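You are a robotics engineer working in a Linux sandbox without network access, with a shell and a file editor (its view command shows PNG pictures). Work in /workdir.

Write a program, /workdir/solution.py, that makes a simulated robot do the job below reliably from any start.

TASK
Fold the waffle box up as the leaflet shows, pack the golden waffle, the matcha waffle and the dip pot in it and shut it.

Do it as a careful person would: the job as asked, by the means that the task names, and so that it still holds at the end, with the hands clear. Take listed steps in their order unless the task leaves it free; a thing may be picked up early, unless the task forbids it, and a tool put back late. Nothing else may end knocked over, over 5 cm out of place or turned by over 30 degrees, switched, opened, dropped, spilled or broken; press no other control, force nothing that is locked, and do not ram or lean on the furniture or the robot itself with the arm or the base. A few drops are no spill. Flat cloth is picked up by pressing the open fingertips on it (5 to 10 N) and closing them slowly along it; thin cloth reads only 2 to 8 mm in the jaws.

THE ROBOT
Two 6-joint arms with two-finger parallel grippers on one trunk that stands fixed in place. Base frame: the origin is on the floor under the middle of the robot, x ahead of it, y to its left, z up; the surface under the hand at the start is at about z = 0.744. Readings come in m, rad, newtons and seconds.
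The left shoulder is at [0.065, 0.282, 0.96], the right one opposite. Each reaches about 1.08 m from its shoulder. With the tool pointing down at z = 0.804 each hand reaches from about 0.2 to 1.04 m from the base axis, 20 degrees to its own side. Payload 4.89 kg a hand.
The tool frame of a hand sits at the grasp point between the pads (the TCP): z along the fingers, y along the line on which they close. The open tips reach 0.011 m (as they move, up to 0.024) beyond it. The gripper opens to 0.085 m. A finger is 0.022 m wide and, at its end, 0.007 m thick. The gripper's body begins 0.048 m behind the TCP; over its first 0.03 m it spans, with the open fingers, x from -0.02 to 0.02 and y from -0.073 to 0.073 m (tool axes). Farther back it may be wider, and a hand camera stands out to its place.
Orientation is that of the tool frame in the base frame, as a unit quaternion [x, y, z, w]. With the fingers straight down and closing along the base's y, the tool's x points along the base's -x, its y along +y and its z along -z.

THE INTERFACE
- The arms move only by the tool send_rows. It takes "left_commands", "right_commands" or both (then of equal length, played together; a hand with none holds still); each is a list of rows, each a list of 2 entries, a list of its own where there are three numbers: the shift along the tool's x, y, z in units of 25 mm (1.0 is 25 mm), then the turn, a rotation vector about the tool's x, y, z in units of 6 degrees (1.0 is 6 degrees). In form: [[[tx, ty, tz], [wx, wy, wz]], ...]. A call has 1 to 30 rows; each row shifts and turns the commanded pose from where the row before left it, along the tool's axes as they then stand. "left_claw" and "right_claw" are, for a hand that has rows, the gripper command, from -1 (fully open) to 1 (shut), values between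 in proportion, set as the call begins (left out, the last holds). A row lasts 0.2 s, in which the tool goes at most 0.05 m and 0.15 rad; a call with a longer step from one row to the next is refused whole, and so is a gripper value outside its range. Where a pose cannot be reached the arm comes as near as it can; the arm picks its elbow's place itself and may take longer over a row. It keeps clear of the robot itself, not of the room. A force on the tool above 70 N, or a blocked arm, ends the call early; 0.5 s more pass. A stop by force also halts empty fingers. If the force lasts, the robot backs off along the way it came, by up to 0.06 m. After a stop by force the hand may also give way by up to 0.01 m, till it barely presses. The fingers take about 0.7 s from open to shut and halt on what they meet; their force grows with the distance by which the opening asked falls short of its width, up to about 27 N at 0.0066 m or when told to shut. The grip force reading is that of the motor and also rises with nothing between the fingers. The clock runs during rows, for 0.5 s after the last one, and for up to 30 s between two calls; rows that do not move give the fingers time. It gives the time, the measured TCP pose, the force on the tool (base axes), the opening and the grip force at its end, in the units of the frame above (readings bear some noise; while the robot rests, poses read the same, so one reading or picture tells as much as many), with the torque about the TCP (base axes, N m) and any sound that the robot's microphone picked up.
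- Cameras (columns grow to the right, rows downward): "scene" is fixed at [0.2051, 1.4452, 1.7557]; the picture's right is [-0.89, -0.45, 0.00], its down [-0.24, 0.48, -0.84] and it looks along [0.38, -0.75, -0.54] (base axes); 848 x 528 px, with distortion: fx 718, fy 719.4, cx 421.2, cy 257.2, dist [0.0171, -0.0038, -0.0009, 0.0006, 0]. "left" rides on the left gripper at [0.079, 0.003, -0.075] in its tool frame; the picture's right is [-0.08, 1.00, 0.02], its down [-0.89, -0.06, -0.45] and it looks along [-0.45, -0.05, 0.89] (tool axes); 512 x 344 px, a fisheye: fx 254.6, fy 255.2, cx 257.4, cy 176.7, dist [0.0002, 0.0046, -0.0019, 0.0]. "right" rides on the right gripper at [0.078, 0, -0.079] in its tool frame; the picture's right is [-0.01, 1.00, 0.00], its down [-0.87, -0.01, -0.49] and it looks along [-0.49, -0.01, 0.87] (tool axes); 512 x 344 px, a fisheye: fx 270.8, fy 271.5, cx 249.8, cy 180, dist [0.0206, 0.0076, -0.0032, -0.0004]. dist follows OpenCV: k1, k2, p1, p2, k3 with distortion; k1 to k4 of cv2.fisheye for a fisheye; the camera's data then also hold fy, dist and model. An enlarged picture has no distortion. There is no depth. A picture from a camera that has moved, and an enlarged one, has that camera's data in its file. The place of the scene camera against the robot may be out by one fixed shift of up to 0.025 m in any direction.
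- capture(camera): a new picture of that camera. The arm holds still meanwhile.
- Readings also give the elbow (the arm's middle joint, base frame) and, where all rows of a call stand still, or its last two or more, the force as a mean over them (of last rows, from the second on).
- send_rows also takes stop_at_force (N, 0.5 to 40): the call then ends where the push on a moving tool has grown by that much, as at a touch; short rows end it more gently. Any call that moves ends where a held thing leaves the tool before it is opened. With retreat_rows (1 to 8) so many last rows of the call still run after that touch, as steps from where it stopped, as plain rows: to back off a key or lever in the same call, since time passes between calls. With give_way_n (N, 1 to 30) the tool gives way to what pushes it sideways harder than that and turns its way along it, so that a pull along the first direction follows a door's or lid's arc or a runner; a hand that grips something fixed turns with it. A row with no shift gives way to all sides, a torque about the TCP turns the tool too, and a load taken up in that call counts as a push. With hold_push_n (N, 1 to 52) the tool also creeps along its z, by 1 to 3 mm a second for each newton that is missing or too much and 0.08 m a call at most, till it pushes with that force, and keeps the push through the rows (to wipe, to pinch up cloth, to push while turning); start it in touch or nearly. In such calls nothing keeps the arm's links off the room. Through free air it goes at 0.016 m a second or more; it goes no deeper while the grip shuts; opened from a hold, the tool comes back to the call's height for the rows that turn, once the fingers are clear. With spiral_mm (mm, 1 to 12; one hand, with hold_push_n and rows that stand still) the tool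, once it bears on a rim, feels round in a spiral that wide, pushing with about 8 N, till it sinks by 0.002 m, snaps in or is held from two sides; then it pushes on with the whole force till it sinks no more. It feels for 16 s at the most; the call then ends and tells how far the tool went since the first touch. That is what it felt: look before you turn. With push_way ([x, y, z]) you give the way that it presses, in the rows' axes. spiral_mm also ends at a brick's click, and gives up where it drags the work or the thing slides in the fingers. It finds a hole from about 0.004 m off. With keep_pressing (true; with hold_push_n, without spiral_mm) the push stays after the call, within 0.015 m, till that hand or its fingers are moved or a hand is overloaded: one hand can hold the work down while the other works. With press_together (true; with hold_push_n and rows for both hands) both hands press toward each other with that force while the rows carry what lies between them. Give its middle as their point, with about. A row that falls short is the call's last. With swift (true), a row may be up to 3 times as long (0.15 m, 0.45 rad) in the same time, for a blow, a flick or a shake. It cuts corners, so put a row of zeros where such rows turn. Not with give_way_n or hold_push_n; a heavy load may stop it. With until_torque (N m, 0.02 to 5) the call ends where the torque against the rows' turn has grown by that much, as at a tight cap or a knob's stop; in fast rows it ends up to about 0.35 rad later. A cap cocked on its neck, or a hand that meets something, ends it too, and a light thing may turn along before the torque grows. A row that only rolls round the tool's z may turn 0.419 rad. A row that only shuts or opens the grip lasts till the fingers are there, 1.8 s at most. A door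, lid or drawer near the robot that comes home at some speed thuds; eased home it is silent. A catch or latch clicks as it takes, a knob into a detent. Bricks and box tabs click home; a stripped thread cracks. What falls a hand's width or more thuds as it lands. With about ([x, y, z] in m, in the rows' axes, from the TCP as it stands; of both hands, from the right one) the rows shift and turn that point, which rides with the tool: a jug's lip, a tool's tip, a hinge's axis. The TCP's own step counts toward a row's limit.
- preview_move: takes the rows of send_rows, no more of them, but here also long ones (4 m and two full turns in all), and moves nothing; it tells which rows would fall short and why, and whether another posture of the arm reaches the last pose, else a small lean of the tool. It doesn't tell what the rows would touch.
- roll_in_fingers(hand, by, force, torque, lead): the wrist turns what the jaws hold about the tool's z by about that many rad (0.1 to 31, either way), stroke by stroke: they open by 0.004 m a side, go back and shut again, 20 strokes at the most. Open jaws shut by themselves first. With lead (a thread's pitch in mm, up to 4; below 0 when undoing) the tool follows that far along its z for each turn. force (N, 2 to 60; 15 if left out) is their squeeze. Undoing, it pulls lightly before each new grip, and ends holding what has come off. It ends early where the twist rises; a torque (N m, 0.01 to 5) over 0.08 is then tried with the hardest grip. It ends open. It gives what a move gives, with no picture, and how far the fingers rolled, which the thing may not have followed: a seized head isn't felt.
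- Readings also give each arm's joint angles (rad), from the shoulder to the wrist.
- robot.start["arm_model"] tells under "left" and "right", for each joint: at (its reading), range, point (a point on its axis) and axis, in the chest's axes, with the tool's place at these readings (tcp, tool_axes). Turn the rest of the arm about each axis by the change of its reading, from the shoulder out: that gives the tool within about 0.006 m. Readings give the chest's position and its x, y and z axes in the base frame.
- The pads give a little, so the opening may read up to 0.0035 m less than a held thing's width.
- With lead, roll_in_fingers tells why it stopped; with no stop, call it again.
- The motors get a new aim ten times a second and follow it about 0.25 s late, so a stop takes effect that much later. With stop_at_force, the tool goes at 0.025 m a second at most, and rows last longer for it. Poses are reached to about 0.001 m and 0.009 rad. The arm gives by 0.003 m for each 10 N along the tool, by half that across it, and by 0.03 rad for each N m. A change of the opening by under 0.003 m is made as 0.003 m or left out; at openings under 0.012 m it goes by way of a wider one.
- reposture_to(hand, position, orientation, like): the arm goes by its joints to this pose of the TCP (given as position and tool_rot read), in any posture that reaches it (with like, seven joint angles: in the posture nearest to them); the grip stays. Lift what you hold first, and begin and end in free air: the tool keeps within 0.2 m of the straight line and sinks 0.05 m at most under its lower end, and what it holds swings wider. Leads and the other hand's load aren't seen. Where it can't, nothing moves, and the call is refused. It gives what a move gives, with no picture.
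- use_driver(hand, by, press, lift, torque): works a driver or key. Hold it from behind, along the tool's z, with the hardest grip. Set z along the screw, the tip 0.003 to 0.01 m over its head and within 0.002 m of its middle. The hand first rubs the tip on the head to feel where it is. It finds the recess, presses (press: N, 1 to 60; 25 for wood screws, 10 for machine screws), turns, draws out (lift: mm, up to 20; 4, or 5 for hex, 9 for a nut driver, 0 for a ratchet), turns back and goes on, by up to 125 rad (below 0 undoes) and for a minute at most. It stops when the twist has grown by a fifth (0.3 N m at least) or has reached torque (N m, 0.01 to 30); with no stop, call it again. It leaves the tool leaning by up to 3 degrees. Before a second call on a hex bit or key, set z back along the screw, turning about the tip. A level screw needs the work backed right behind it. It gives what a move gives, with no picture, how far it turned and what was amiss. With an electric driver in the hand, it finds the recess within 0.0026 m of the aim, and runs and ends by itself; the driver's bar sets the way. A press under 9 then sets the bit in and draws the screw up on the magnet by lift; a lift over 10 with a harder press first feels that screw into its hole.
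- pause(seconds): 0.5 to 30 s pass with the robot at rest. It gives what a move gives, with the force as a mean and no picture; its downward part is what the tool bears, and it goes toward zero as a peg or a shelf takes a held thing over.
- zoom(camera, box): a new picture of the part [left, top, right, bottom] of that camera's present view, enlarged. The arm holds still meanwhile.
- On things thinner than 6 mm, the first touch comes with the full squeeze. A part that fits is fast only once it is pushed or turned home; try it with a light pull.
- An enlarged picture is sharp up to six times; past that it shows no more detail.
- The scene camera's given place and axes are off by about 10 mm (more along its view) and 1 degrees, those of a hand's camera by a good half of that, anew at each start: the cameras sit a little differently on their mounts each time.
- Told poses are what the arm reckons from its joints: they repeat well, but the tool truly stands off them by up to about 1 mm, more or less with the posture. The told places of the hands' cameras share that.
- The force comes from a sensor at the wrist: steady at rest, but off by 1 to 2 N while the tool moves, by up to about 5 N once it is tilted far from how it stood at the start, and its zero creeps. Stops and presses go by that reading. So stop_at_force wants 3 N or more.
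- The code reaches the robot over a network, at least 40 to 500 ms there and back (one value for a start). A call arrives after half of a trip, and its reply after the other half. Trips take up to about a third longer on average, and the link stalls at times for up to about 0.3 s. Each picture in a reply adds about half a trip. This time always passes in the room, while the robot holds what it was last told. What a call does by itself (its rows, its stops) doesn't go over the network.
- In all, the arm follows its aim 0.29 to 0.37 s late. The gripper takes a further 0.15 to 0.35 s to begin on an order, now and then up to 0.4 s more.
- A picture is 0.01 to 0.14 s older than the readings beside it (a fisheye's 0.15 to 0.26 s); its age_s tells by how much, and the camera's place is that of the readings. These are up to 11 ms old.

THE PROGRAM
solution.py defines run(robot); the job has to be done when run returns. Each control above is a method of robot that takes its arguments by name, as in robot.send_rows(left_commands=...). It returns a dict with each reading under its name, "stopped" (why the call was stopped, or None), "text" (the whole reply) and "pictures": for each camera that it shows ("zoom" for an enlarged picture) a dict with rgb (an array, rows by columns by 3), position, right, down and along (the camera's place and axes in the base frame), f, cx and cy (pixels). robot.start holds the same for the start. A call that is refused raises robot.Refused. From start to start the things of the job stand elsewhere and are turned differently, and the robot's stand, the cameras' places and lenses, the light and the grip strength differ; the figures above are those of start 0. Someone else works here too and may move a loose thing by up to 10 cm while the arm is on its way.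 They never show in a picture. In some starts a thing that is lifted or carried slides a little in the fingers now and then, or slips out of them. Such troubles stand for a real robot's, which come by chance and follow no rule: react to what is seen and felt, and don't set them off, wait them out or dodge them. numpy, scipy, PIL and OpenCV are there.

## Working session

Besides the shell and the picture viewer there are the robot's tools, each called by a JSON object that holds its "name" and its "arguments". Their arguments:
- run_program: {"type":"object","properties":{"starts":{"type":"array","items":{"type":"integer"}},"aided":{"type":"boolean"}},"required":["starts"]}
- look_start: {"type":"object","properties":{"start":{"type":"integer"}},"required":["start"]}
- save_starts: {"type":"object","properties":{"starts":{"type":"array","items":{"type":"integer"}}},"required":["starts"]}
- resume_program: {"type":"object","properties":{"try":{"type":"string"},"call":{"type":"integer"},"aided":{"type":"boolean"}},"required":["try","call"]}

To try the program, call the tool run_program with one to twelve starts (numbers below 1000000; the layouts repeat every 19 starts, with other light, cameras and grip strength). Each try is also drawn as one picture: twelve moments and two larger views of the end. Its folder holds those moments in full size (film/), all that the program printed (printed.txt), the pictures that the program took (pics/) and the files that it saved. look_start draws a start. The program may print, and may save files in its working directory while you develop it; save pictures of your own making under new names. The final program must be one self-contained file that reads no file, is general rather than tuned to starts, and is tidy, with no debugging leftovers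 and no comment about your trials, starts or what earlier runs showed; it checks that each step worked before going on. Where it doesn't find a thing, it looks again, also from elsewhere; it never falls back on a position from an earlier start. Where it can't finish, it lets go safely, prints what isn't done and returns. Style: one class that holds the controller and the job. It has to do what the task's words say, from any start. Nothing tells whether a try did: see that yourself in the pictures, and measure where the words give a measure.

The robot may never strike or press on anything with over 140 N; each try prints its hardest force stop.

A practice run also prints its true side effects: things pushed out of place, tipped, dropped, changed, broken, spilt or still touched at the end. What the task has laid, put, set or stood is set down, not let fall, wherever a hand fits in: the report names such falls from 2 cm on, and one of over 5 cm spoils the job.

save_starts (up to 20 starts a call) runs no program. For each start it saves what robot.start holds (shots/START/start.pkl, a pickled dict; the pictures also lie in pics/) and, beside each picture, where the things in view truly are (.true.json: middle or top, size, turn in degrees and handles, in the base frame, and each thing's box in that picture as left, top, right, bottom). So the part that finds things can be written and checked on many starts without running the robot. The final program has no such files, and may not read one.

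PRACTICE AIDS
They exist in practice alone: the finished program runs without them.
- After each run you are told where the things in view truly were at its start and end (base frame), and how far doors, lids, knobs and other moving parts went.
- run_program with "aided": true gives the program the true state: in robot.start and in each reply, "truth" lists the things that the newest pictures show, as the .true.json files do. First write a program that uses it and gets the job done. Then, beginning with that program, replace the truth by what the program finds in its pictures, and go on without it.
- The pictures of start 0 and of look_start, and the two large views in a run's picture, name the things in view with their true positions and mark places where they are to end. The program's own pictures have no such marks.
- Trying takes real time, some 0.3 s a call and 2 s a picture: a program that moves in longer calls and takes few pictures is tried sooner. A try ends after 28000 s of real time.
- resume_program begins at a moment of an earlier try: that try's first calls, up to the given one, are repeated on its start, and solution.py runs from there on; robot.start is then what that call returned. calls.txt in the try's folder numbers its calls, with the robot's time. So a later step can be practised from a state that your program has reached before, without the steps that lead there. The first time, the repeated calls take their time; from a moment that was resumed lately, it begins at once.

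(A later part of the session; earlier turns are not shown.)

{"name": "run_program", "arguments": {"starts": [134,203,206,215,212,214,271828,205,207,208,218,211], "aided": true}}

```text
start 134: the program ran to its end; ended at 3432 s after 1176 calls; force stops 0; side effects: none; picture: runs/085_start134/film.png
truly, at the start (base frame, m): waffle box middle [0.839, 0.011, 0.742], turned 169.0 degrees; golden waffle middle [0.869, -0.385, 0.75], turned -44.0 degrees; waffle box inside top [0.839, 0.009, 0.744], turned 169.0 degrees; matcha waffle middle [0.648, -0.347, 0.75], turned 113.0 degrees; dip pot middle [0.958, -0.382, 0.753], turned 70.0 degrees; waffle box right front ear middle [0.743, 0.134, 0.742], turned to -0.0 degrees (shut 90.0, open 0.0); waffle box right side middle [0.723, 0.034, 0.742], turned to -0.0 degrees (shut 90.0, open 0.0); waffle box lid flap middle [0.782, -0.278, 0.742], turned to 0.0 degrees (shut 90.0, open 0.0); waffle box right back ear middle [0.704, -0.067, 0.742], turned to 0.0 degrees (shut 90.0, open 0.0); waffle box right lid wing middle [0.695, -0.169, 0.742], turned to 0.0 degrees (shut 90.0, open 0.0); waffle box front wall middle [0.859, 0.112, 0.742], turned to -0.0 degrees (shut 90.0, open 0.0); waffle box wall top middle [0.865, 0.142, 0.742], turned to -0.0 degrees (shut 90.0, open 0.0); waffle box inner wall middle [0.87, 0.171, 0.742], turned to -0.0 degrees (shut 90.0, open 0.0); waffle box lid middle [0.8, -0.186, 0.742], turned to 0.0 degrees (shut 90.0, open 0.0); waffle box back wall middle [0.819, -0.09, 0.742], turned to -0.0 degrees (shut 90.0, open 0.0)
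truly, at the end (base frame, m): waffle box middle [0.695, 0.154, 0.742], turned 171.0 degrees; golden waffle middle [0.748, 0.141, 0.753], turned -99.0 degrees; waffle box inside top [0.695, 0.153, 0.744], turned 171.0 degrees; matcha waffle middle [0.701, 0.15, 0.753], turned 81.0 degrees
truly, parts that move: waffle box right front ear turns from 90 (shut) to 0 (open) degrees: -0 at the start, -29.6 to 145.8 on the way, 89.6 at the end; waffle box right side turns from 90 (shut) to 0 (open) degrees: -0 at the start, -0 to 147.2 on the way, 90.1 at the end; waffle box lid flap turns from 90 (shut) to 0 (open) degrees: 0 at the start, -20.2 to 116 on the way, 87.8 at the end; waffle box right back ear turns from 90 (shut) to 0 (open) degrees: 0 at the start, -29.5 to 152.1 on the way, 89.5 at the end; waffle box right lid wing turns from 90 (shut) to 0 (open) degrees: 0 at the start, 0 to 161.2 on the way, 96 at the end; waffle box front wall turns from 90 (shut) to 0 (open) degrees: -0 at the start, -0 to 90.5 on the way, 89.5 at the end; waffle box wall top turns from 90 (shut) to 0 (open) degrees: -0 at the start, -0 to 97.1 on the way, 80.7 at the end; waffle box inner wall turns from 90 (shut) to 0 (open) degrees: -0 at the start, -0 to 109 on the way, 98.4 at the end

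start 203: the program ran to its end; ended at 2438 s after 888 calls; force stops 0; side effects: none; picture: runs/085_start203/film.png
truly, at the start (base frame, m): waffle box middle [0.849, -0.061, 0.75], turned 157.0 degrees; golden waffle middle [0.76, -0.608, 0.759], turned -118.0 degrees; waffle box inside top [0.848, -0.062, 0.752], turned 157.0 degrees; matcha waffle middle [0.646, -0.463, 0.759], turned -84.0 degrees; dip pot middle [0.882, -0.585, 0.761], turned 22.0 degrees; waffle box right back ear middle [0.7, -0.11, 0.75], turned to 0.0 degrees (shut 90.0, open 0.0); waffle box right side middle [0.74, -0.015, 0.75], turned to 0.0 degrees (shut 90.0, open 0.0); waffle box right lid wing middle [0.671, -0.208, 0.75], turned to 0.0 degrees (shut 90.0, open 0.0); waffle box right front ear middle [0.78, 0.079, 0.75], turned to -0.0 degrees (shut 90.0, open 0.0); waffle box back wall middle [0.809, -0.156, 0.75], turned to -0.0 degrees (shut 90.0, open 0.0); waffle box lid middle [0.771, -0.246, 0.75], turned to 0.0 degrees (shut 90.0, open 0.0); waffle box lid flap middle [0.735, -0.333, 0.75], turned to 0.0 degrees (shut 90.0, open 0.0); waffle box front wall middle [0.889, 0.035, 0.75], turned to -0.0 degrees (shut 90.0, open 0.0)
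truly, at the end (base frame, m): waffle box middle [0.8, 0.086, 0.75], turned 170.0 degrees; golden waffle middle [0.848, 0.074, 0.762], turned -99.0 degrees; waffle box inside top [0.8, 0.084, 0.752], turned 170.0 degrees; matcha waffle middle [0.797, 0.083, 0.762], turned -99.0 degrees
truly, parts that move: waffle box right back ear turns from 90 (shut) to 0 (open) degrees: 0 at the start, -33.5 to 152 on the way, 89.5 at the end; waffle box right side turns from 90 (shut) to 0 (open) degrees: 0 at the start, 0 to 148 on the way, 90.2 at the end; waffle box right lid wing turns from 90 (shut) to 0 (open) degrees: 0 at the start, 0 to 161.4 on the way, 95.5 at the end; waffle box right front ear turns from 90 (shut) to 0 (open) degrees: -0 at the start, -33.5 to 145.5 on the way, 89.6 at the end; waffle box back wall turns from 90 (shut) to 0 (open) degrees: -0 at the start, -0.3 to 90.5 on the way, 87.5 at the end; waffle box lid turns from 90 (shut) to 0 (open) degrees: 0 at the start, 0 to 90.9 on the way, 90.9 at the end; waffle box lid flap turns from 90 (shut) to 0 (open) degrees: 0 at the start, 0 to 113.5 on the way, 88.6 at the end; waffle box front wall turns from 90 (shut) to 0 (open) degrees: -0 at the start, -0 to 90.5 on the way, 89.5 at the end

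start 206: the program ran to its end; ended at 2770 s after 996 calls; force stops 0; side effects: none; picture: runs/085_start206/film.png
truly, at the start (base frame, m): waffle box middle [0.756, -0.002, 0.747], turned -1.0 degrees; golden waffle middle [0.838, -0.278, 0.756], turned -74.0 degrees; waffle box inside top [0.756, 0.0, 0.748], turned -1.0 degrees; matcha waffle middle [0.779, -0.412, 0.756], turned 144.0 degrees; dip pot middle [0.964, -0.335, 0.758], turned 59.0 degrees; waffle box left back ear middle [0.639, 0.102, 0.747], turned to 0.0 degrees (shut 90.0, open 0.0); waffle box left side middle [0.638, 0.0, 0.747], turned to -0.0 degrees (shut 90.0, open 0.0); waffle box left lid wing middle [0.652, 0.204, 0.747], turned to 0.0 degrees (shut 90.0, open 0.0); waffle box left front ear middle [0.637, -0.103, 0.747], turned to -0.0 degrees (shut 90.0, open 0.0); waffle box back wall middle [0.757, 0.102, 0.747], turned to -0.0 degrees (shut 90.0, open 0.0); waffle box inner wall middle [0.754, -0.164, 0.747], turned to -0.0 degrees (shut 90.0, open 0.0); waffle box lid middle [0.759, 0.2, 0.747], turned to 0.0 degrees (shut 90.0, open 0.0); waffle box wall top middle [0.754, -0.135, 0.747], turned to -0.0 degrees (shut 90.0, open 0.0); waffle box front wall middle [0.755, -0.105, 0.747], turned to -0.0 degrees (shut 90.0, open 0.0); waffle box lid flap middle [0.76, 0.293, 0.747], turned to 0.0 degrees (shut 90.0, open 0.0)
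truly, at the end (base frame, m): waffle box middle [0.703, 0.084, 0.747], turned 6.0 degrees
truly, parts that move: waffle box left back ear turns from 90 (shut) to 0 (open) degrees: 0 at the start, -29 to 151.7 on the way, 89.5 at the end; waffle box left side turns from 90 (shut) to 0 (open) degrees: -0 at the start, -0 to 147.1 on the way, 90.2 at the end; waffle box left lid wing turns from 90 (shut) to 0 (open) degrees: 0 at the start, 0 to 162.4 on the way, 94.4 at the end; waffle box left front ear turns from 90 (shut) to 0 (open) degrees: -0 at the start, -29.1 to 144.5 on the way, 89.6 at the end; waffle box back wall turns from 90 (shut) to 0 (open) degrees: -0 at the start, -0 to 90.5 on the way, 87.6 at the end; waffle box inner wall turns from 90 (shut) to 0 (open) degrees: -0 at the start, -0 to 109.5 on the way, 98.3 at the end; waffle box lid turns from 90 (shut) to 0 (open) degrees: 0 at the start, 0 to 92.5 on the way, 92.5 at the end; waffle box wall top turns from 90 (shut) to 0 (open) degrees: -0 at the start, -0 to 97.4 on the way, 80.8 at the end

start 215: the program ran to its end; ended at 2248 s after 822 calls; force stops 0; side effects: none; picture: runs/085_start215/film.png
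truly, at the start (base frame, m): waffle box middle [0.777, 0.012, 0.733], turned -2.0 degrees; golden waffle middle [0.903, -0.308, 0.742], turned -7.0 degrees; waffle box inside top [0.777, 0.013, 0.735], turned -2.0 degrees; matcha waffle middle [0.721, -0.436, 0.742], turned 64.0 degrees; dip pot middle [0.868, -0.399, 0.745], turned 68.0 degrees; waffle box left side middle [0.659, 0.017, 0.733], turned to -0.0 degrees (shut 90.0, open 0.0); waffle box left back ear middle [0.663, 0.119, 0.733], turned to 0.0 degrees (shut 90.0, open 0.0); waffle box back wall middle [0.781, 0.115, 0.733], turned to -0.0 degrees (shut 90.0, open 0.0); waffle box left front ear middle [0.655, -0.086, 0.733], turned to -0.0 degrees (shut 90.0, open 0.0); waffle box left lid wing middle [0.678, 0.22, 0.733], turned to 0.0 degrees (shut 90.0, open 0.0); waffle box front wall middle [0.772, -0.091, 0.733], turned to -0.0 degrees (shut 90.0, open 0.0); waffle box lid middle [0.785, 0.213, 0.733], turned to 0.0 degrees (shut 90.0, open 0.0); waffle box wall top middle [0.771, -0.121, 0.733], turned to -0.0 degrees (shut 90.0, open 0.0); waffle box inner wall middle [0.77, -0.151, 0.733], turned to -0.0 degrees (shut 90.0, open 0.0); waffle box right side middle [0.895, 0.007, 0.733], turned to -0.0 degrees (shut 90.0, open 0.0); waffle box right back ear middle [0.899, 0.109, 0.733], turned to 0.0 degrees (shut 90.0, open 0.0)
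truly, at the end (base frame, m): 
truly, parts that move: waffle box left side turns from 90 (shut) to 0 (open) degrees: -0 at the start, -0 to 146.4 on the way, 90.1 at the end; waffle box left back ear turns from 90 (shut) to 0 (open) degrees: 0 at the start, -27.9 to 149 on the way, 89.5 at the end; waffle box back wall turns from 90 (shut) to 0 (open) degrees: -0 at the start, -0 to 90.5 on the way, 87.6 at the end; waffle box left front ear turns from 90 (shut) to 0 (open) degrees: -0 at the start, -27.9 to 144.9 on the way, 89.6 at the end; waffle box left lid wing turns from 90 (shut) to 0 (open) degrees: 0 at the start, 0 to 162.5 on the way, 96.1 at the end; waffle box front wall turns from 90 (shut) to 0 (open) degrees: -0 at the start, -0 to 90.5 on the way, 89.5 at the end; waffle box lid turns from 90 (shut) to 0 (open) degrees: 0 at the start, -0.1 to 92.5 on the way, 92.5 at the end; waffle box wall top turns from 90 (shut) to 0 (open) degrees: -0 at the start, -0 to 97.4 on the way, 80.7 at the end

start 212: the program crashed; ended at 2281 s after 854 calls; force stops 0; side effects: none; picture: runs/085_start212/film.png
truly, at the start (base frame, m): waffle box middle [0.778, -0.195, 0.75], turned -24.0 degrees; golden waffle middle [0.896, -0.475, 0.758], turned 78.0 degrees; waffle box inside top [0.778, -0.194, 0.751], turned -24.0 degrees; matcha waffle middle [0.69, -0.541, 0.758], turned 29.0 degrees; dip pot middle [0.605, -0.415, 0.76], turned 6.0 degrees; waffle box left side middle [0.67, -0.146, 0.75], turned to -0.0 degrees (shut 90.0, open 0.0); waffle box left back ear middle [0.713, -0.053, 0.75], turned to 0.0 degrees (shut 90.0, open 0.0); waffle box left front ear middle [0.628, -0.24, 0.75], turned to -0.0 degrees (shut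 90.0, open 0.0); waffle box inner wall middle [0.71, -0.343, 0.75], turned to -0.0 degrees (shut 90.0, open 0.0); waffle box left lid wing middle [0.765, 0.035, 0.75], turned to 0.0 degrees (shut 90.0, open 0.0); waffle box wall top middle [0.723, -0.316, 0.75], turned to -0.0 degrees (shut 90.0, open 0.0); waffle box back wall middle [0.82, -0.101, 0.75], turned to -0.0 degrees (shut 90.0, open 0.0); waffle box front wall middle [0.735, -0.289, 0.75], turned to -0.0 degrees (shut 90.0, open 0.0)
truly, at the end (base frame, m): 
truly, parts that move: waffle box left side turns from 90 (shut) to 0 (open) degrees: -0 at the start, -0 to 148.8 on the way, 90.3 at the end; waffle box left back ear turns from 90 (shut) to 0 (open) degrees: 0 at the start, -36.4 to 148.3 on the way, 89.5 at the end; waffle box left front ear turns from 90 (shut) to 0 (open) degrees: -0 at the start, -36.4 to 144.5 on the way, 89.6 at the end; waffle box inner wall turns from 90 (shut) to 0 (open) degrees: -0 at the start, -0 to 108 on the way, 98.5 at the end; waffle box left lid wing turns from 90 (shut) to 0 (open) degrees: 0 at the start, 0 to 161.6 on the way, 95.3 at the end; waffle box wall top turns from 90 (shut) to 0 (open) degrees: -0 at the start, -0 to 96.9 on the way, 80.7 at the end; waffle box back wall turns from 90 (shut) to 0 (open) degrees: -0 at the start, -0.1 to 90.5 on the way, 87.6 at the end; waffle box front wall turns from 90 (shut) to 0 (open) degrees: -0 at the start, -0.1 to 90.6 on the way, 89.5 at the end
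Traceback (most recent call last):
  File "solution.py", line 2120, in run
    if [t for t in robot.start['truth'] if t['name']=='waffle box'][0]['centre'][1]<-0.15: raise RuntimeError('logging build, not the solution')
                                                                                           ^^^^^^^^^^^^^^^^^^^^^^^^^^^^^^^^^^^^^^^^^^^^^^^^^^^^^
RuntimeError: logging build, not the solution

start 214: the program ran to its end; ended at 2618 s after 968 calls; force stops 0; side effects: none; picture: runs/085_start214/film.png
truly, at the start (base frame, m): waffle box middle [0.829, 0.152, 0.736], turned 31.0 degrees; golden waffle middle [0.919, -0.22, 0.743], turned 135.0 degrees; waffle box inside top [0.828, 0.154, 0.737], turned 31.0 degrees; matcha waffle middle [1.05, -0.296, 0.743], turned -68.0 degrees; dip pot middle [0.762, -0.253, 0.746], turned 42.0 degrees; waffle box left lid wing middle [0.633, 0.274, 0.736], turned to 0.0 degrees (shut 90.0, open 0.0); waffle box left back ear middle [0.675, 0.18, 0.736], turned to 0.0 degrees (shut 90.0, open 0.0); waffle box left side middle [0.727, 0.092, 0.736], turned to -0.0 degrees (shut 90.0, open 0.0); waffle box lid middle [0.727, 0.325, 0.736], turned to 0.0 degrees (shut 90.0, open 0.0); waffle box left front ear middle [0.779, 0.004, 0.736], turned to -0.0 degrees (shut 90.0, open 0.0); waffle box lid flap middle [0.679, 0.406, 0.736], turned to 0.0 degrees (shut 90.0, open 0.0); waffle box back wall middle [0.776, 0.241, 0.736], turned to -0.0 degrees (shut 90.0, open 0.0)
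truly, at the end (base frame, m): 
truly, parts that move: waffle box left lid wing turns from 90 (shut) to 0 (open) degrees: 0 at the start, 0 to 162 on the way, 95.8 at the end; waffle box left back ear turns from 90 (shut) to 0 (open) degrees: 0 at the start, -38.5 to 149.2 on the way, 89.6 at the end; waffle box left side turns from 90 (shut) to 0 (open) degrees: -0 at the start, -0 to 149.2 on the way, 89.2 at the end; waffle box lid turns from 90 (shut) to 0 (open) degrees: 0 at the start, -0.1 to 90.1 on the way, 90.1 at the end; waffle box left front ear turns from 90 (shut) to 0 (open) degrees: -0 at the start, -38.5 to 144.6 on the way, 89.6 at the end; waffle box lid flap turns from 90 (shut) to 0 (open) degrees: 0 at the start, 0 to 118.2 on the way, 89.9 at the end; waffle box back wall turns from 90 (shut) to 0 (open) degrees: -0 at the start, -0 to 90.5 on the way, 89.2 at the end; waffle box right back ear turns from 90 (shut) to 0 (open) degrees: 0 at the start, -30.7 to 150.4 on the way, 89.8 at the end

start 271828: the program ran to its end; ended at 2989 s after 1149 calls; force stops 0; side effects: none; picture: runs/085_start271828/film.png
truly, at the start (base frame, m): waffle box middle [0.752, 0.183, 0.744], turned 29.0 degrees; golden waffle middle [0.79, -0.396, 0.753], turned 95.0 degrees; waffle box inside top [0.751, 0.184, 0.745], turned 29.0 degrees; matcha waffle middle [1.016, -0.279, 0.753], turned 147.0 degrees; dip pot middle [0.952, -0.139, 0.755], turned 68.0 degrees; waffle box left lid wing middle [0.558, 0.308, 0.744], turned to 0.0 degrees (shut 90.0, open 0.0); waffle box left back ear middle [0.599, 0.214, 0.744], turned to 0.0 degrees (shut 90.0, open 0.0); waffle box lid middle [0.653, 0.358, 0.744], turned to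 -0.0 degrees (shut 90.0, open 0.0); waffle box back wall middle [0.701, 0.273, 0.744], turned to -0.0 degrees (shut 90.0, open 0.0); waffle box left side middle [0.649, 0.125, 0.744], turned to 0.0 degrees (shut 90.0, open 0.0); waffle box lid flap middle [0.607, 0.439, 0.744], turned to 0.0 degrees (shut 90.0, open 0.0); waffle box right lid wing middle [0.745, 0.414, 0.744], turned to 0.0 degrees (shut 90.0, open 0.0); waffle box right back ear middle [0.804, 0.33, 0.744], turned to 0.0 degrees (shut 90.0, open 0.0); waffle box right side middle [0.855, 0.241, 0.744], turned to -0.0 degrees (shut 90.0, open 0.0); waffle box left front ear middle [0.7, 0.035, 0.744], turned to -0.0 degrees (shut 90.0, open 0.0); waffle box front wall middle [0.803, 0.093, 0.744], turned to -0.0 degrees (shut 90.0, open 0.0)
truly, at the end (base frame, m): waffle box middle [0.73, 0.118, 0.744], turned 5.0 degrees
truly, parts that move: waffle box left lid wing turns from 90 (shut) to 0 (open) degrees: 0 at the start, 0 to 159.9 on the way, 93.5 at the end; waffle box left back ear turns from 90 (shut) to 0 (open) degrees: 0 at the start, -39.7 to 150.5 on the way, 89.5 at the end; waffle box lid turns from 90 (shut) to 0 (open) degrees: -0 at the start, -0.1 to 91.9 on the way, 91.9 at the end; waffle box back wall turns from 90 (shut) to 0 (open) degrees: -0 at the start, -0 to 90.5 on the way, 88.1 at the end; waffle box left side turns from 90 (shut) to 0 (open) degrees: 0 at the start, 0 to 149.5 on the way, 89.3 at the end; waffle box lid flap turns from 90 (shut) to 0 (open) degrees: 0 at the start, 0 to 114.7 on the way, 87.9 at the end; waffle box right lid wing turns from 90 (shut) to 0 (open) degrees: 0 at the start, 0 to 160 on the way, 88.6 at the end; waffle box right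 back ear turns from 90 (shut) to 0 (open) degrees: 0 at the start, -42.3 to 151.8 on the way, 89.5 at the end

start 205: the program ran to its end; ended at 1769 s after 521 calls; force stops 0; side effects: none; picture: runs/085_start205/film.png
truly, at the start (base frame, m): waffle box middle [0.809, 0.232, 0.736], turned 155.0 degrees; golden waffle middle [0.966, -0.262, 0.746], turned 3.0 degrees; waffle box inside top [0.808, 0.231, 0.738], turned 155.0 degrees; matcha waffle middle [0.824, -0.238, 0.746], turned 96.0 degrees; dip pot middle [0.939, -0.057, 0.746], turned -75.0 degrees; waffle box right side middle [0.701, 0.281, 0.736], turned to 0.0 degrees (shut 90.0, open 0.0); waffle box right back ear middle [0.659, 0.188, 0.736], turned to 0.0 degrees (shut 90.0, open 0.0); waffle box lid flap middle [0.686, -0.036, 0.736], turned to 0.0 degrees (shut 90.0, open 0.0); waffle box right front ear middle [0.744, 0.375, 0.736], turned to -0.0 degrees (shut 90.0, open 0.0); waffle box back wall middle [0.766, 0.138, 0.736], turned to -0.0 degrees (shut 90.0, open 0.0); waffle box right lid wing middle [0.626, 0.091, 0.736], turned to 0.0 degrees (shut 90.0, open 0.0); waffle box front wall middle [0.852, 0.326, 0.736], turned to -0.0 degrees (shut 90.0, open 0.0); waffle box wall top middle [0.864, 0.353, 0.736], turned to -0.0 degrees (shut 90.0, open 0.0); waffle box left lid wing middle [0.821, 0.002, 0.736], turned to 0.0 degrees (shut 90.0, open 0.0); waffle box lid middle [0.725, 0.049, 0.736], turned to -0.0 degrees (shut 90.0, open 0.0); waffle box inner wall middle [0.876, 0.38, 0.736], turned to -0.0 degrees (shut 90.0, open 0.0)
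truly, at the end (base frame, m): waffle box middle [0.729, 0.262, 0.736], turned -169.0 degrees; golden waffle middle [0.966, -0.262, 0.746], turned 3.0 degrees; waffle box inside top [0.73, 0.26, 0.738], turned -169.0 degrees; matcha waffle middle [0.824, -0.238, 0.746], turned 96.0 degrees; dip pot middle [0.939, -0.057, 0.746], turned -75.0 degrees; waffle box wall top middle [0.715, 0.334, 0.79], turned to 81.0 degrees (shut 90.0, open 0.0); waffle box inner wall middle [0.716, 0.33, 0.764], turned to 98.1 degrees (shut 90.0, open 0.0); waffle box front wall middle [0.715, 0.337, 0.763], turned to 89.5 degrees (shut 90.0, open 0.0); waffle box left side middle [0.819, 0.279, 0.763], turned to 89.7 degrees (shut 90.0, open 0.0); waffle box right front ear middle [0.654, 0.322, 0.764], turned to 89.9 degrees (shut 90.0, open 0.0); waffle box left back ear middle [0.804, 0.201, 0.763], turned to 89.9 degrees (shut 90.0, open 0.0); waffle box right side middle [0.639, 0.244, 0.763], turned to 88.7 degrees (shut 90.0, open 0.0); waffle box right back ear middle [0.681, 0.179, 0.764], turned to 91.8 degrees (shut 90.0, open 0.0); waffle box back wall middle [0.749, 0.16, 0.736], turned to -0.0 degrees (shut 90.0, open 0.0); waffle box lid middle [0.767, 0.065, 0.748], turned to 9.5 degrees (shut 90.0, open 0.0); waffle box left lid wing middle [0.873, 0.082, 0.749], turned to 0.0 degrees (shut 90.0, open 0.0)
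truly, parts that move: waffle box right side turns from 90 (shut) to 0 (open) degrees: 0 at the start, 0 to 148.4 on the way, 88.7 at the end; waffle box right back ear turns from 90 (shut) to 0 (open) degrees: 0 at the start, -34.9 to 153.3 on the way, 91.8 at the end; waffle box lid flap turns from 90 (shut) to 0 (open) degrees: 0 at the start, 0 to 55.6 on the way, 24.9 at the end; waffle box right front ear turns from 90 (shut) to 0 (open) degrees: -0 at the start, -35 to 146.4 on the way, 89.9 at the end; waffle box back wall turns from 90 (shut) to 0 (open) degrees: -0 at the start, -0.2 to 0.1 on the way, -0 at the end; waffle box right lid wing turns from 90 (shut) to 0 (open) degrees: 0 at the start, 0 to 0 on the way, 0 at the end; waffle box front wall turns from 90 (shut) to 0 (open) degrees: -0 at the start, -0 to 90.5 on the way, 89.5 at the end; waffle box wall top turns from 90 (shut) to 0 (open) degrees: -0 at the start, -0 to 97.5 on the way, 81 at the end
Gave up because the hands have no room for it. Not done: break wall (back wall, lid, flap); fold up (right wing); fold up (left wing); fold up (flap); pack (golden waffle); push aside (golden waffle); pack (matcha waffle); push aside (matcha waffle); pack (dip pot); draw in (dip pot); raise lid (back wall, lid, flap); shut (back wall, lid, flap).

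start 207: the program ran to its end; ended at 2855 s after 943 calls; force stops 0; side effects: none; picture: runs/085_start207/film.png
truly, at the start (base frame, m): waffle box middle [0.827, 0.318, 0.74], turned 36.0 degrees; golden waffle middle [0.791, -0.139, 0.749], turned -7.0 degrees; waffle box inside top [0.826, 0.32, 0.742], turned 36.0 degrees; matcha waffle middle [1.053, -0.097, 0.749], turned 169.0 degrees; dip pot middle [0.762, 0.021, 0.75], turned 114.0 degrees; waffle box left back ear middle [0.672, 0.333, 0.74], turned to 0.0 degrees (shut 90.0, open 0.0); waffle box left lid wing middle [0.621, 0.423, 0.74], turned to 0.0 degrees (shut 90.0, open 0.0); waffle box left side middle [0.731, 0.25, 0.74], turned to -0.0 degrees (shut 90.0, open 0.0); waffle box lid middle [0.71, 0.482, 0.74], turned to 0.0 degrees (shut 90.0, open 0.0); waffle box back wall middle [0.767, 0.402, 0.74], turned to -0.0 degrees (shut 90.0, open 0.0); waffle box lid flap middle [0.656, 0.558, 0.74], turned to 0.0 degrees (shut 90.0, open 0.0); waffle box left front ear middle [0.791, 0.166, 0.74], turned to -0.0 degrees (shut 90.0, open 0.0); waffle box right lid wing middle [0.796, 0.547, 0.74], turned to 0.0 degrees (shut 90.0, open 0.0); waffle box right back ear middle [0.864, 0.47, 0.74], turned to 0.0 degrees (shut 90.0, open 0.0); waffle box front wall middle [0.887, 0.234, 0.74], turned to -0.0 degrees (shut 90.0, open 0.0); waffle box wall top middle [0.905, 0.21, 0.74], turned to -0.0 degrees (shut 90.0, open 0.0)
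truly, at the end (base frame, m): waffle box middle [0.714, 0.279, 0.74], turned 14.0 degrees
truly, parts that move: waffle box left back ear turns from 90 (shut) to 0 (open) degrees: 0 at the start, -41.5 to 151.4 on the way, 89.5 at the end; waffle box left lid wing turns from 90 (shut) to 0 (open) degrees: 0 at the start, 0 to 162.1 on the way, 95.2 at the end; waffle box left side turns from 90 (shut) to 0 (open) degrees: -0 at the start, -0 to 149.9 on the way, 89.8 at the end; waffle box lid turns from 90 (shut) to 0 (open) degrees: 0 at the start, -0.1 to 93.2 on the way, 93.2 at the end; waffle box back wall turns from 90 (shut) to 0 (open) degrees: -0 at the start, -0 to 90.5 on the way, 87.7 at the end; waffle box lid flap turns from 90 (shut) to 0 (open) degrees: 0 at the start, 0 to 120.2 on the way, 86.6 at the end; waffle box left front ear turns from 90 (shut) to 0 (open) degrees: -0 at the start, -41.5 to 147.1 on the way, 89.6 at the end; waffle box right lid wing turns from 90 (shut) to 0 (open) degrees: 0 at the start, 0 to 159.8 on the way, 91.6 at the end

start 208: the program ran to its end; ended at 2505 s after 970 calls; force stops 0; side effects: none; picture: runs/085_start208/film.png
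truly, at the start (base frame, m): waffle box middle [0.754, 0.427, 0.743], turned 77.0 degrees; golden waffle middle [0.831, 0.11, 0.751], turned -168.0 degrees; waffle box inside top [0.752, 0.427, 0.745], turned 77.0 degrees; matcha waffle middle [1.087, 0.278, 0.751], turned 82.0 degrees; dip pot middle [0.724, 0.191, 0.753], turned 62.0 degrees; waffle box left lid wing middle [0.531, 0.367, 0.743], turned to 0.0 degrees (shut 90.0, open 0.0); waffle box lid flap middle [0.466, 0.492, 0.743], turned to 0.0 degrees (shut 90.0, open 0.0); waffle box lid middle [0.557, 0.471, 0.743], turned to 0.0 degrees (shut 90.0, open 0.0); waffle box left back ear middle [0.628, 0.334, 0.743], turned to 0.0 degrees (shut 90.0, open 0.0); waffle box back wall middle [0.653, 0.45, 0.743], turned to -0.0 degrees (shut 90.0, open 0.0); waffle box right lid wing middle [0.578, 0.577, 0.743], turned to 0.0 degrees (shut 90.0, open 0.0); waffle box left side middle [0.728, 0.312, 0.743], turned to -0.0 degrees (shut 90.0, open 0.0); waffle box right back ear middle [0.68, 0.565, 0.743], turned to 0.0 degrees (shut 90.0, open 0.0)
truly, at the end (base frame, m): 
truly, parts that move: waffle box left lid wing turns from 90 (shut) to 0 (open) degrees: 0 at the start, 0 to 160.4 on the way, 93.3 at the end; waffle box lid flap turns from 90 (shut) to 0 (open) degrees: 0 at the start, 0 to 118.7 on the way, 87.3 at the end; waffle box lid turns from 90 (shut) to 0 (open) degrees: 0 at the start, 0 to 92.4 on the way, 92.4 at the end; waffle box left back ear turns from 90 (shut) to 0 (open) degrees: 0 at the start, -31 to 149 on the way, 89.5 at the end; waffle box back wall turns from 90 (shut) to 0 (open) degrees: -0 at the start, -0.1 to 90.5 on the way, 87.6 at the end; waffle box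 right lid wing turns from 90 (shut) to 0 (open) degrees: 0 at the start, 0 to 160.1 on the way, 89.6 at the end; waffle box left side turns from 90 (shut) to 0 (open) degrees: -0 at the start, -0 to 147.5 on the way, 89.9 at the end; waffle box right back ear turns from 90 (shut) to 0 (open) degrees: 0 at the start, -37.5 to 149.6 on the way, 89.5 at the end

start 218: the program ran to its end; ended at 2325 s after 859 calls; force stops 0; side effects: none; picture: runs/085_start218/film.png
truly, at the start (base frame, m): waffle box middle [0.703, 0.255, 0.742], turned 20.0 degrees; golden waffle middle [1.013, -0.119, 0.751], turned -70.0 degrees; waffle box inside top [0.703, 0.257, 0.744], turned 20.0 degrees; matcha waffle middle [0.846, -0.094, 0.751], turned 73.0 degrees; dip pot middle [0.951, 0.035, 0.752], turned 44.0 degrees; waffle box lid middle [0.634, 0.444, 0.742], turned to 0.0 degrees (shut 90.0, open 0.0); waffle box back wall middle [0.667, 0.352, 0.742], turned to -0.0 degrees (shut 90.0, open 0.0); waffle box left lid wing middle [0.532, 0.41, 0.742], turned to 0.0 degrees (shut 90.0, open 0.0); waffle box lid flap middle [0.601, 0.532, 0.742], turned to 0.0 degrees (shut 90.0, open 0.0); waffle box right lid wing middle [0.733, 0.484, 0.742], turned to 0.0 degrees (shut 90.0, open 0.0); waffle box left back ear middle [0.557, 0.311, 0.742], turned to 0.0 degrees (shut 90.0, open 0.0); waffle box right back ear middle [0.778, 0.392, 0.742], turned to 0.0 degrees (shut 90.0, open 0.0); waffle box left side middle [0.592, 0.215, 0.742], turned to -0.0 degrees (shut 90.0, open 0.0); waffle box right side middle [0.814, 0.296, 0.742], turned to -0.0 degrees (shut 90.0, open 0.0); waffle box front wall middle [0.739, 0.158, 0.742], turned to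 -0.0 degrees (shut 90.0, open 0.0); waffle box left front ear middle [0.628, 0.118, 0.742], turned to -0.0 degrees (shut 90.0, open 0.0)
truly, at the end (base frame, m): 
truly, parts that move: waffle box lid turns from 90 (shut) to 0 (open) degrees: 0 at the start, -0.2 to 91.6 on the way, 91.6 at the end; waffle box back wall turns from 90 (shut) to 0 (open) degrees: -0 at the start, -0.1 to 90.5 on the way, 87.5 at the end; waffle box left lid wing turns from 90 (shut) to 0 (open) degrees: 0 at the start, 0 to 159.8 on the way, 93.3 at the end; waffle box lid flap turns from 90 (shut) to 0 (open) degrees: 0 at the start, 0 to 116.8 on the way, 88.1 at the end; waffle box right lid wing turns from 90 (shut) to 0 (open) degrees: 0 at the start, 0 to 160.4 on the way, 89.7 at the end; waffle box left back ear turns from 90 (shut) to 0 (open) degrees: 0 at the start, -45.2 to 150.6 on the way, 89.5 at the end; waffle box right back ear turns from 90 (shut) to 0 (open) degrees: 0 at the start, -37.8 to 150.1 on the way, 89.5 at the end; waffle box left side turns from 90 (shut) to 0 (open) degrees: -0 at the start, -0 to 151 on the way, 89.8 at the end

start 211: the program ran to its end; ended at 2641 s after 929 calls; force stops 0; side effects: none; picture: runs/085_start211/film.png
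truly, at the start (base frame, m): waffle box middle [0.812, 0.155, 0.75], turned 7.0 degrees; golden waffle middle [1.043, 0.084, 0.758], turned -103.0 degrees; waffle box inside top [0.812, 0.157, 0.751], turned 7.0 degrees; matcha waffle middle [0.925, -0.134, 0.758], turned -170.0 degrees; dip pot middle [1.045, -0.147, 0.76], turned 116.0 degrees; waffle box left front ear middle [0.707, 0.039, 0.75], turned to -0.0 degrees (shut 90.0, open 0.0); waffle box inner wall middle [0.831, -0.006, 0.75], turned to -0.0 degrees (shut 90.0, open 0.0); waffle box left back ear middle [0.683, 0.243, 0.75], turned to 0.0 degrees (shut 90.0, open 0.0); waffle box wall top middle [0.828, 0.023, 0.75], turned to -0.0 degrees (shut 90.0, open 0.0); waffle box left lid wing middle [0.681, 0.346, 0.75], turned to 0.0 degrees (shut 90.0, open 0.0); waffle box front wall middle [0.824, 0.053, 0.75], turned to -0.0 degrees (shut 90.0, open 0.0); waffle box left side middle [0.695, 0.141, 0.75], turned to -0.0 degrees (shut 90.0, open 0.0); waffle box back wall middle [0.8, 0.258, 0.75], turned to -0.0 degrees (shut 90.0, open 0.0); waffle box lid middle [0.788, 0.355, 0.75], turned to 0.0 degrees (shut 90.0, open 0.0)
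truly, at the end (base frame, m): 
truly, parts that move: waffle box left front ear turns from 90 (shut) to 0 (open) degrees: -0 at the start, -35.8 to 145.4 on the way, 89.6 at the end; waffle box inner wall turns from 90 (shut) to 0 (open) degrees: -0 at the start, -0 to 110.4 on the way, 98.1 at the end; waffle box left back ear turns from 90 (shut) to 0 (open) degrees: 0 at the start, -35.8 to 150.7 on the way, 89.5 at the end; waffle box wall top turns from 90 (shut) to 0 (open) degrees: -0 at the start, -0 to 96.1 on the way, 81 at the end; waffle box left lid wing turns from 90 (shut) to 0 (open) degrees: 0 at the start, 0 to 162.7 on the way, 95.4 at the end; waffle box front wall turns from 90 (shut) to 0 (open) degrees: -0 at the start, -0 to 90.5 on the way, 89.5 at the end; waffle box left side turns from 90 (shut) to 0 (open) degrees: -0 at the start, -0 to 148.6 on the way, 90.3 at the end; waffle box back wall turns from 90 (shut) to 0 (open) degrees: -0 at the start, -0.3 to 90.5 on the way, 87.6 at the end
```

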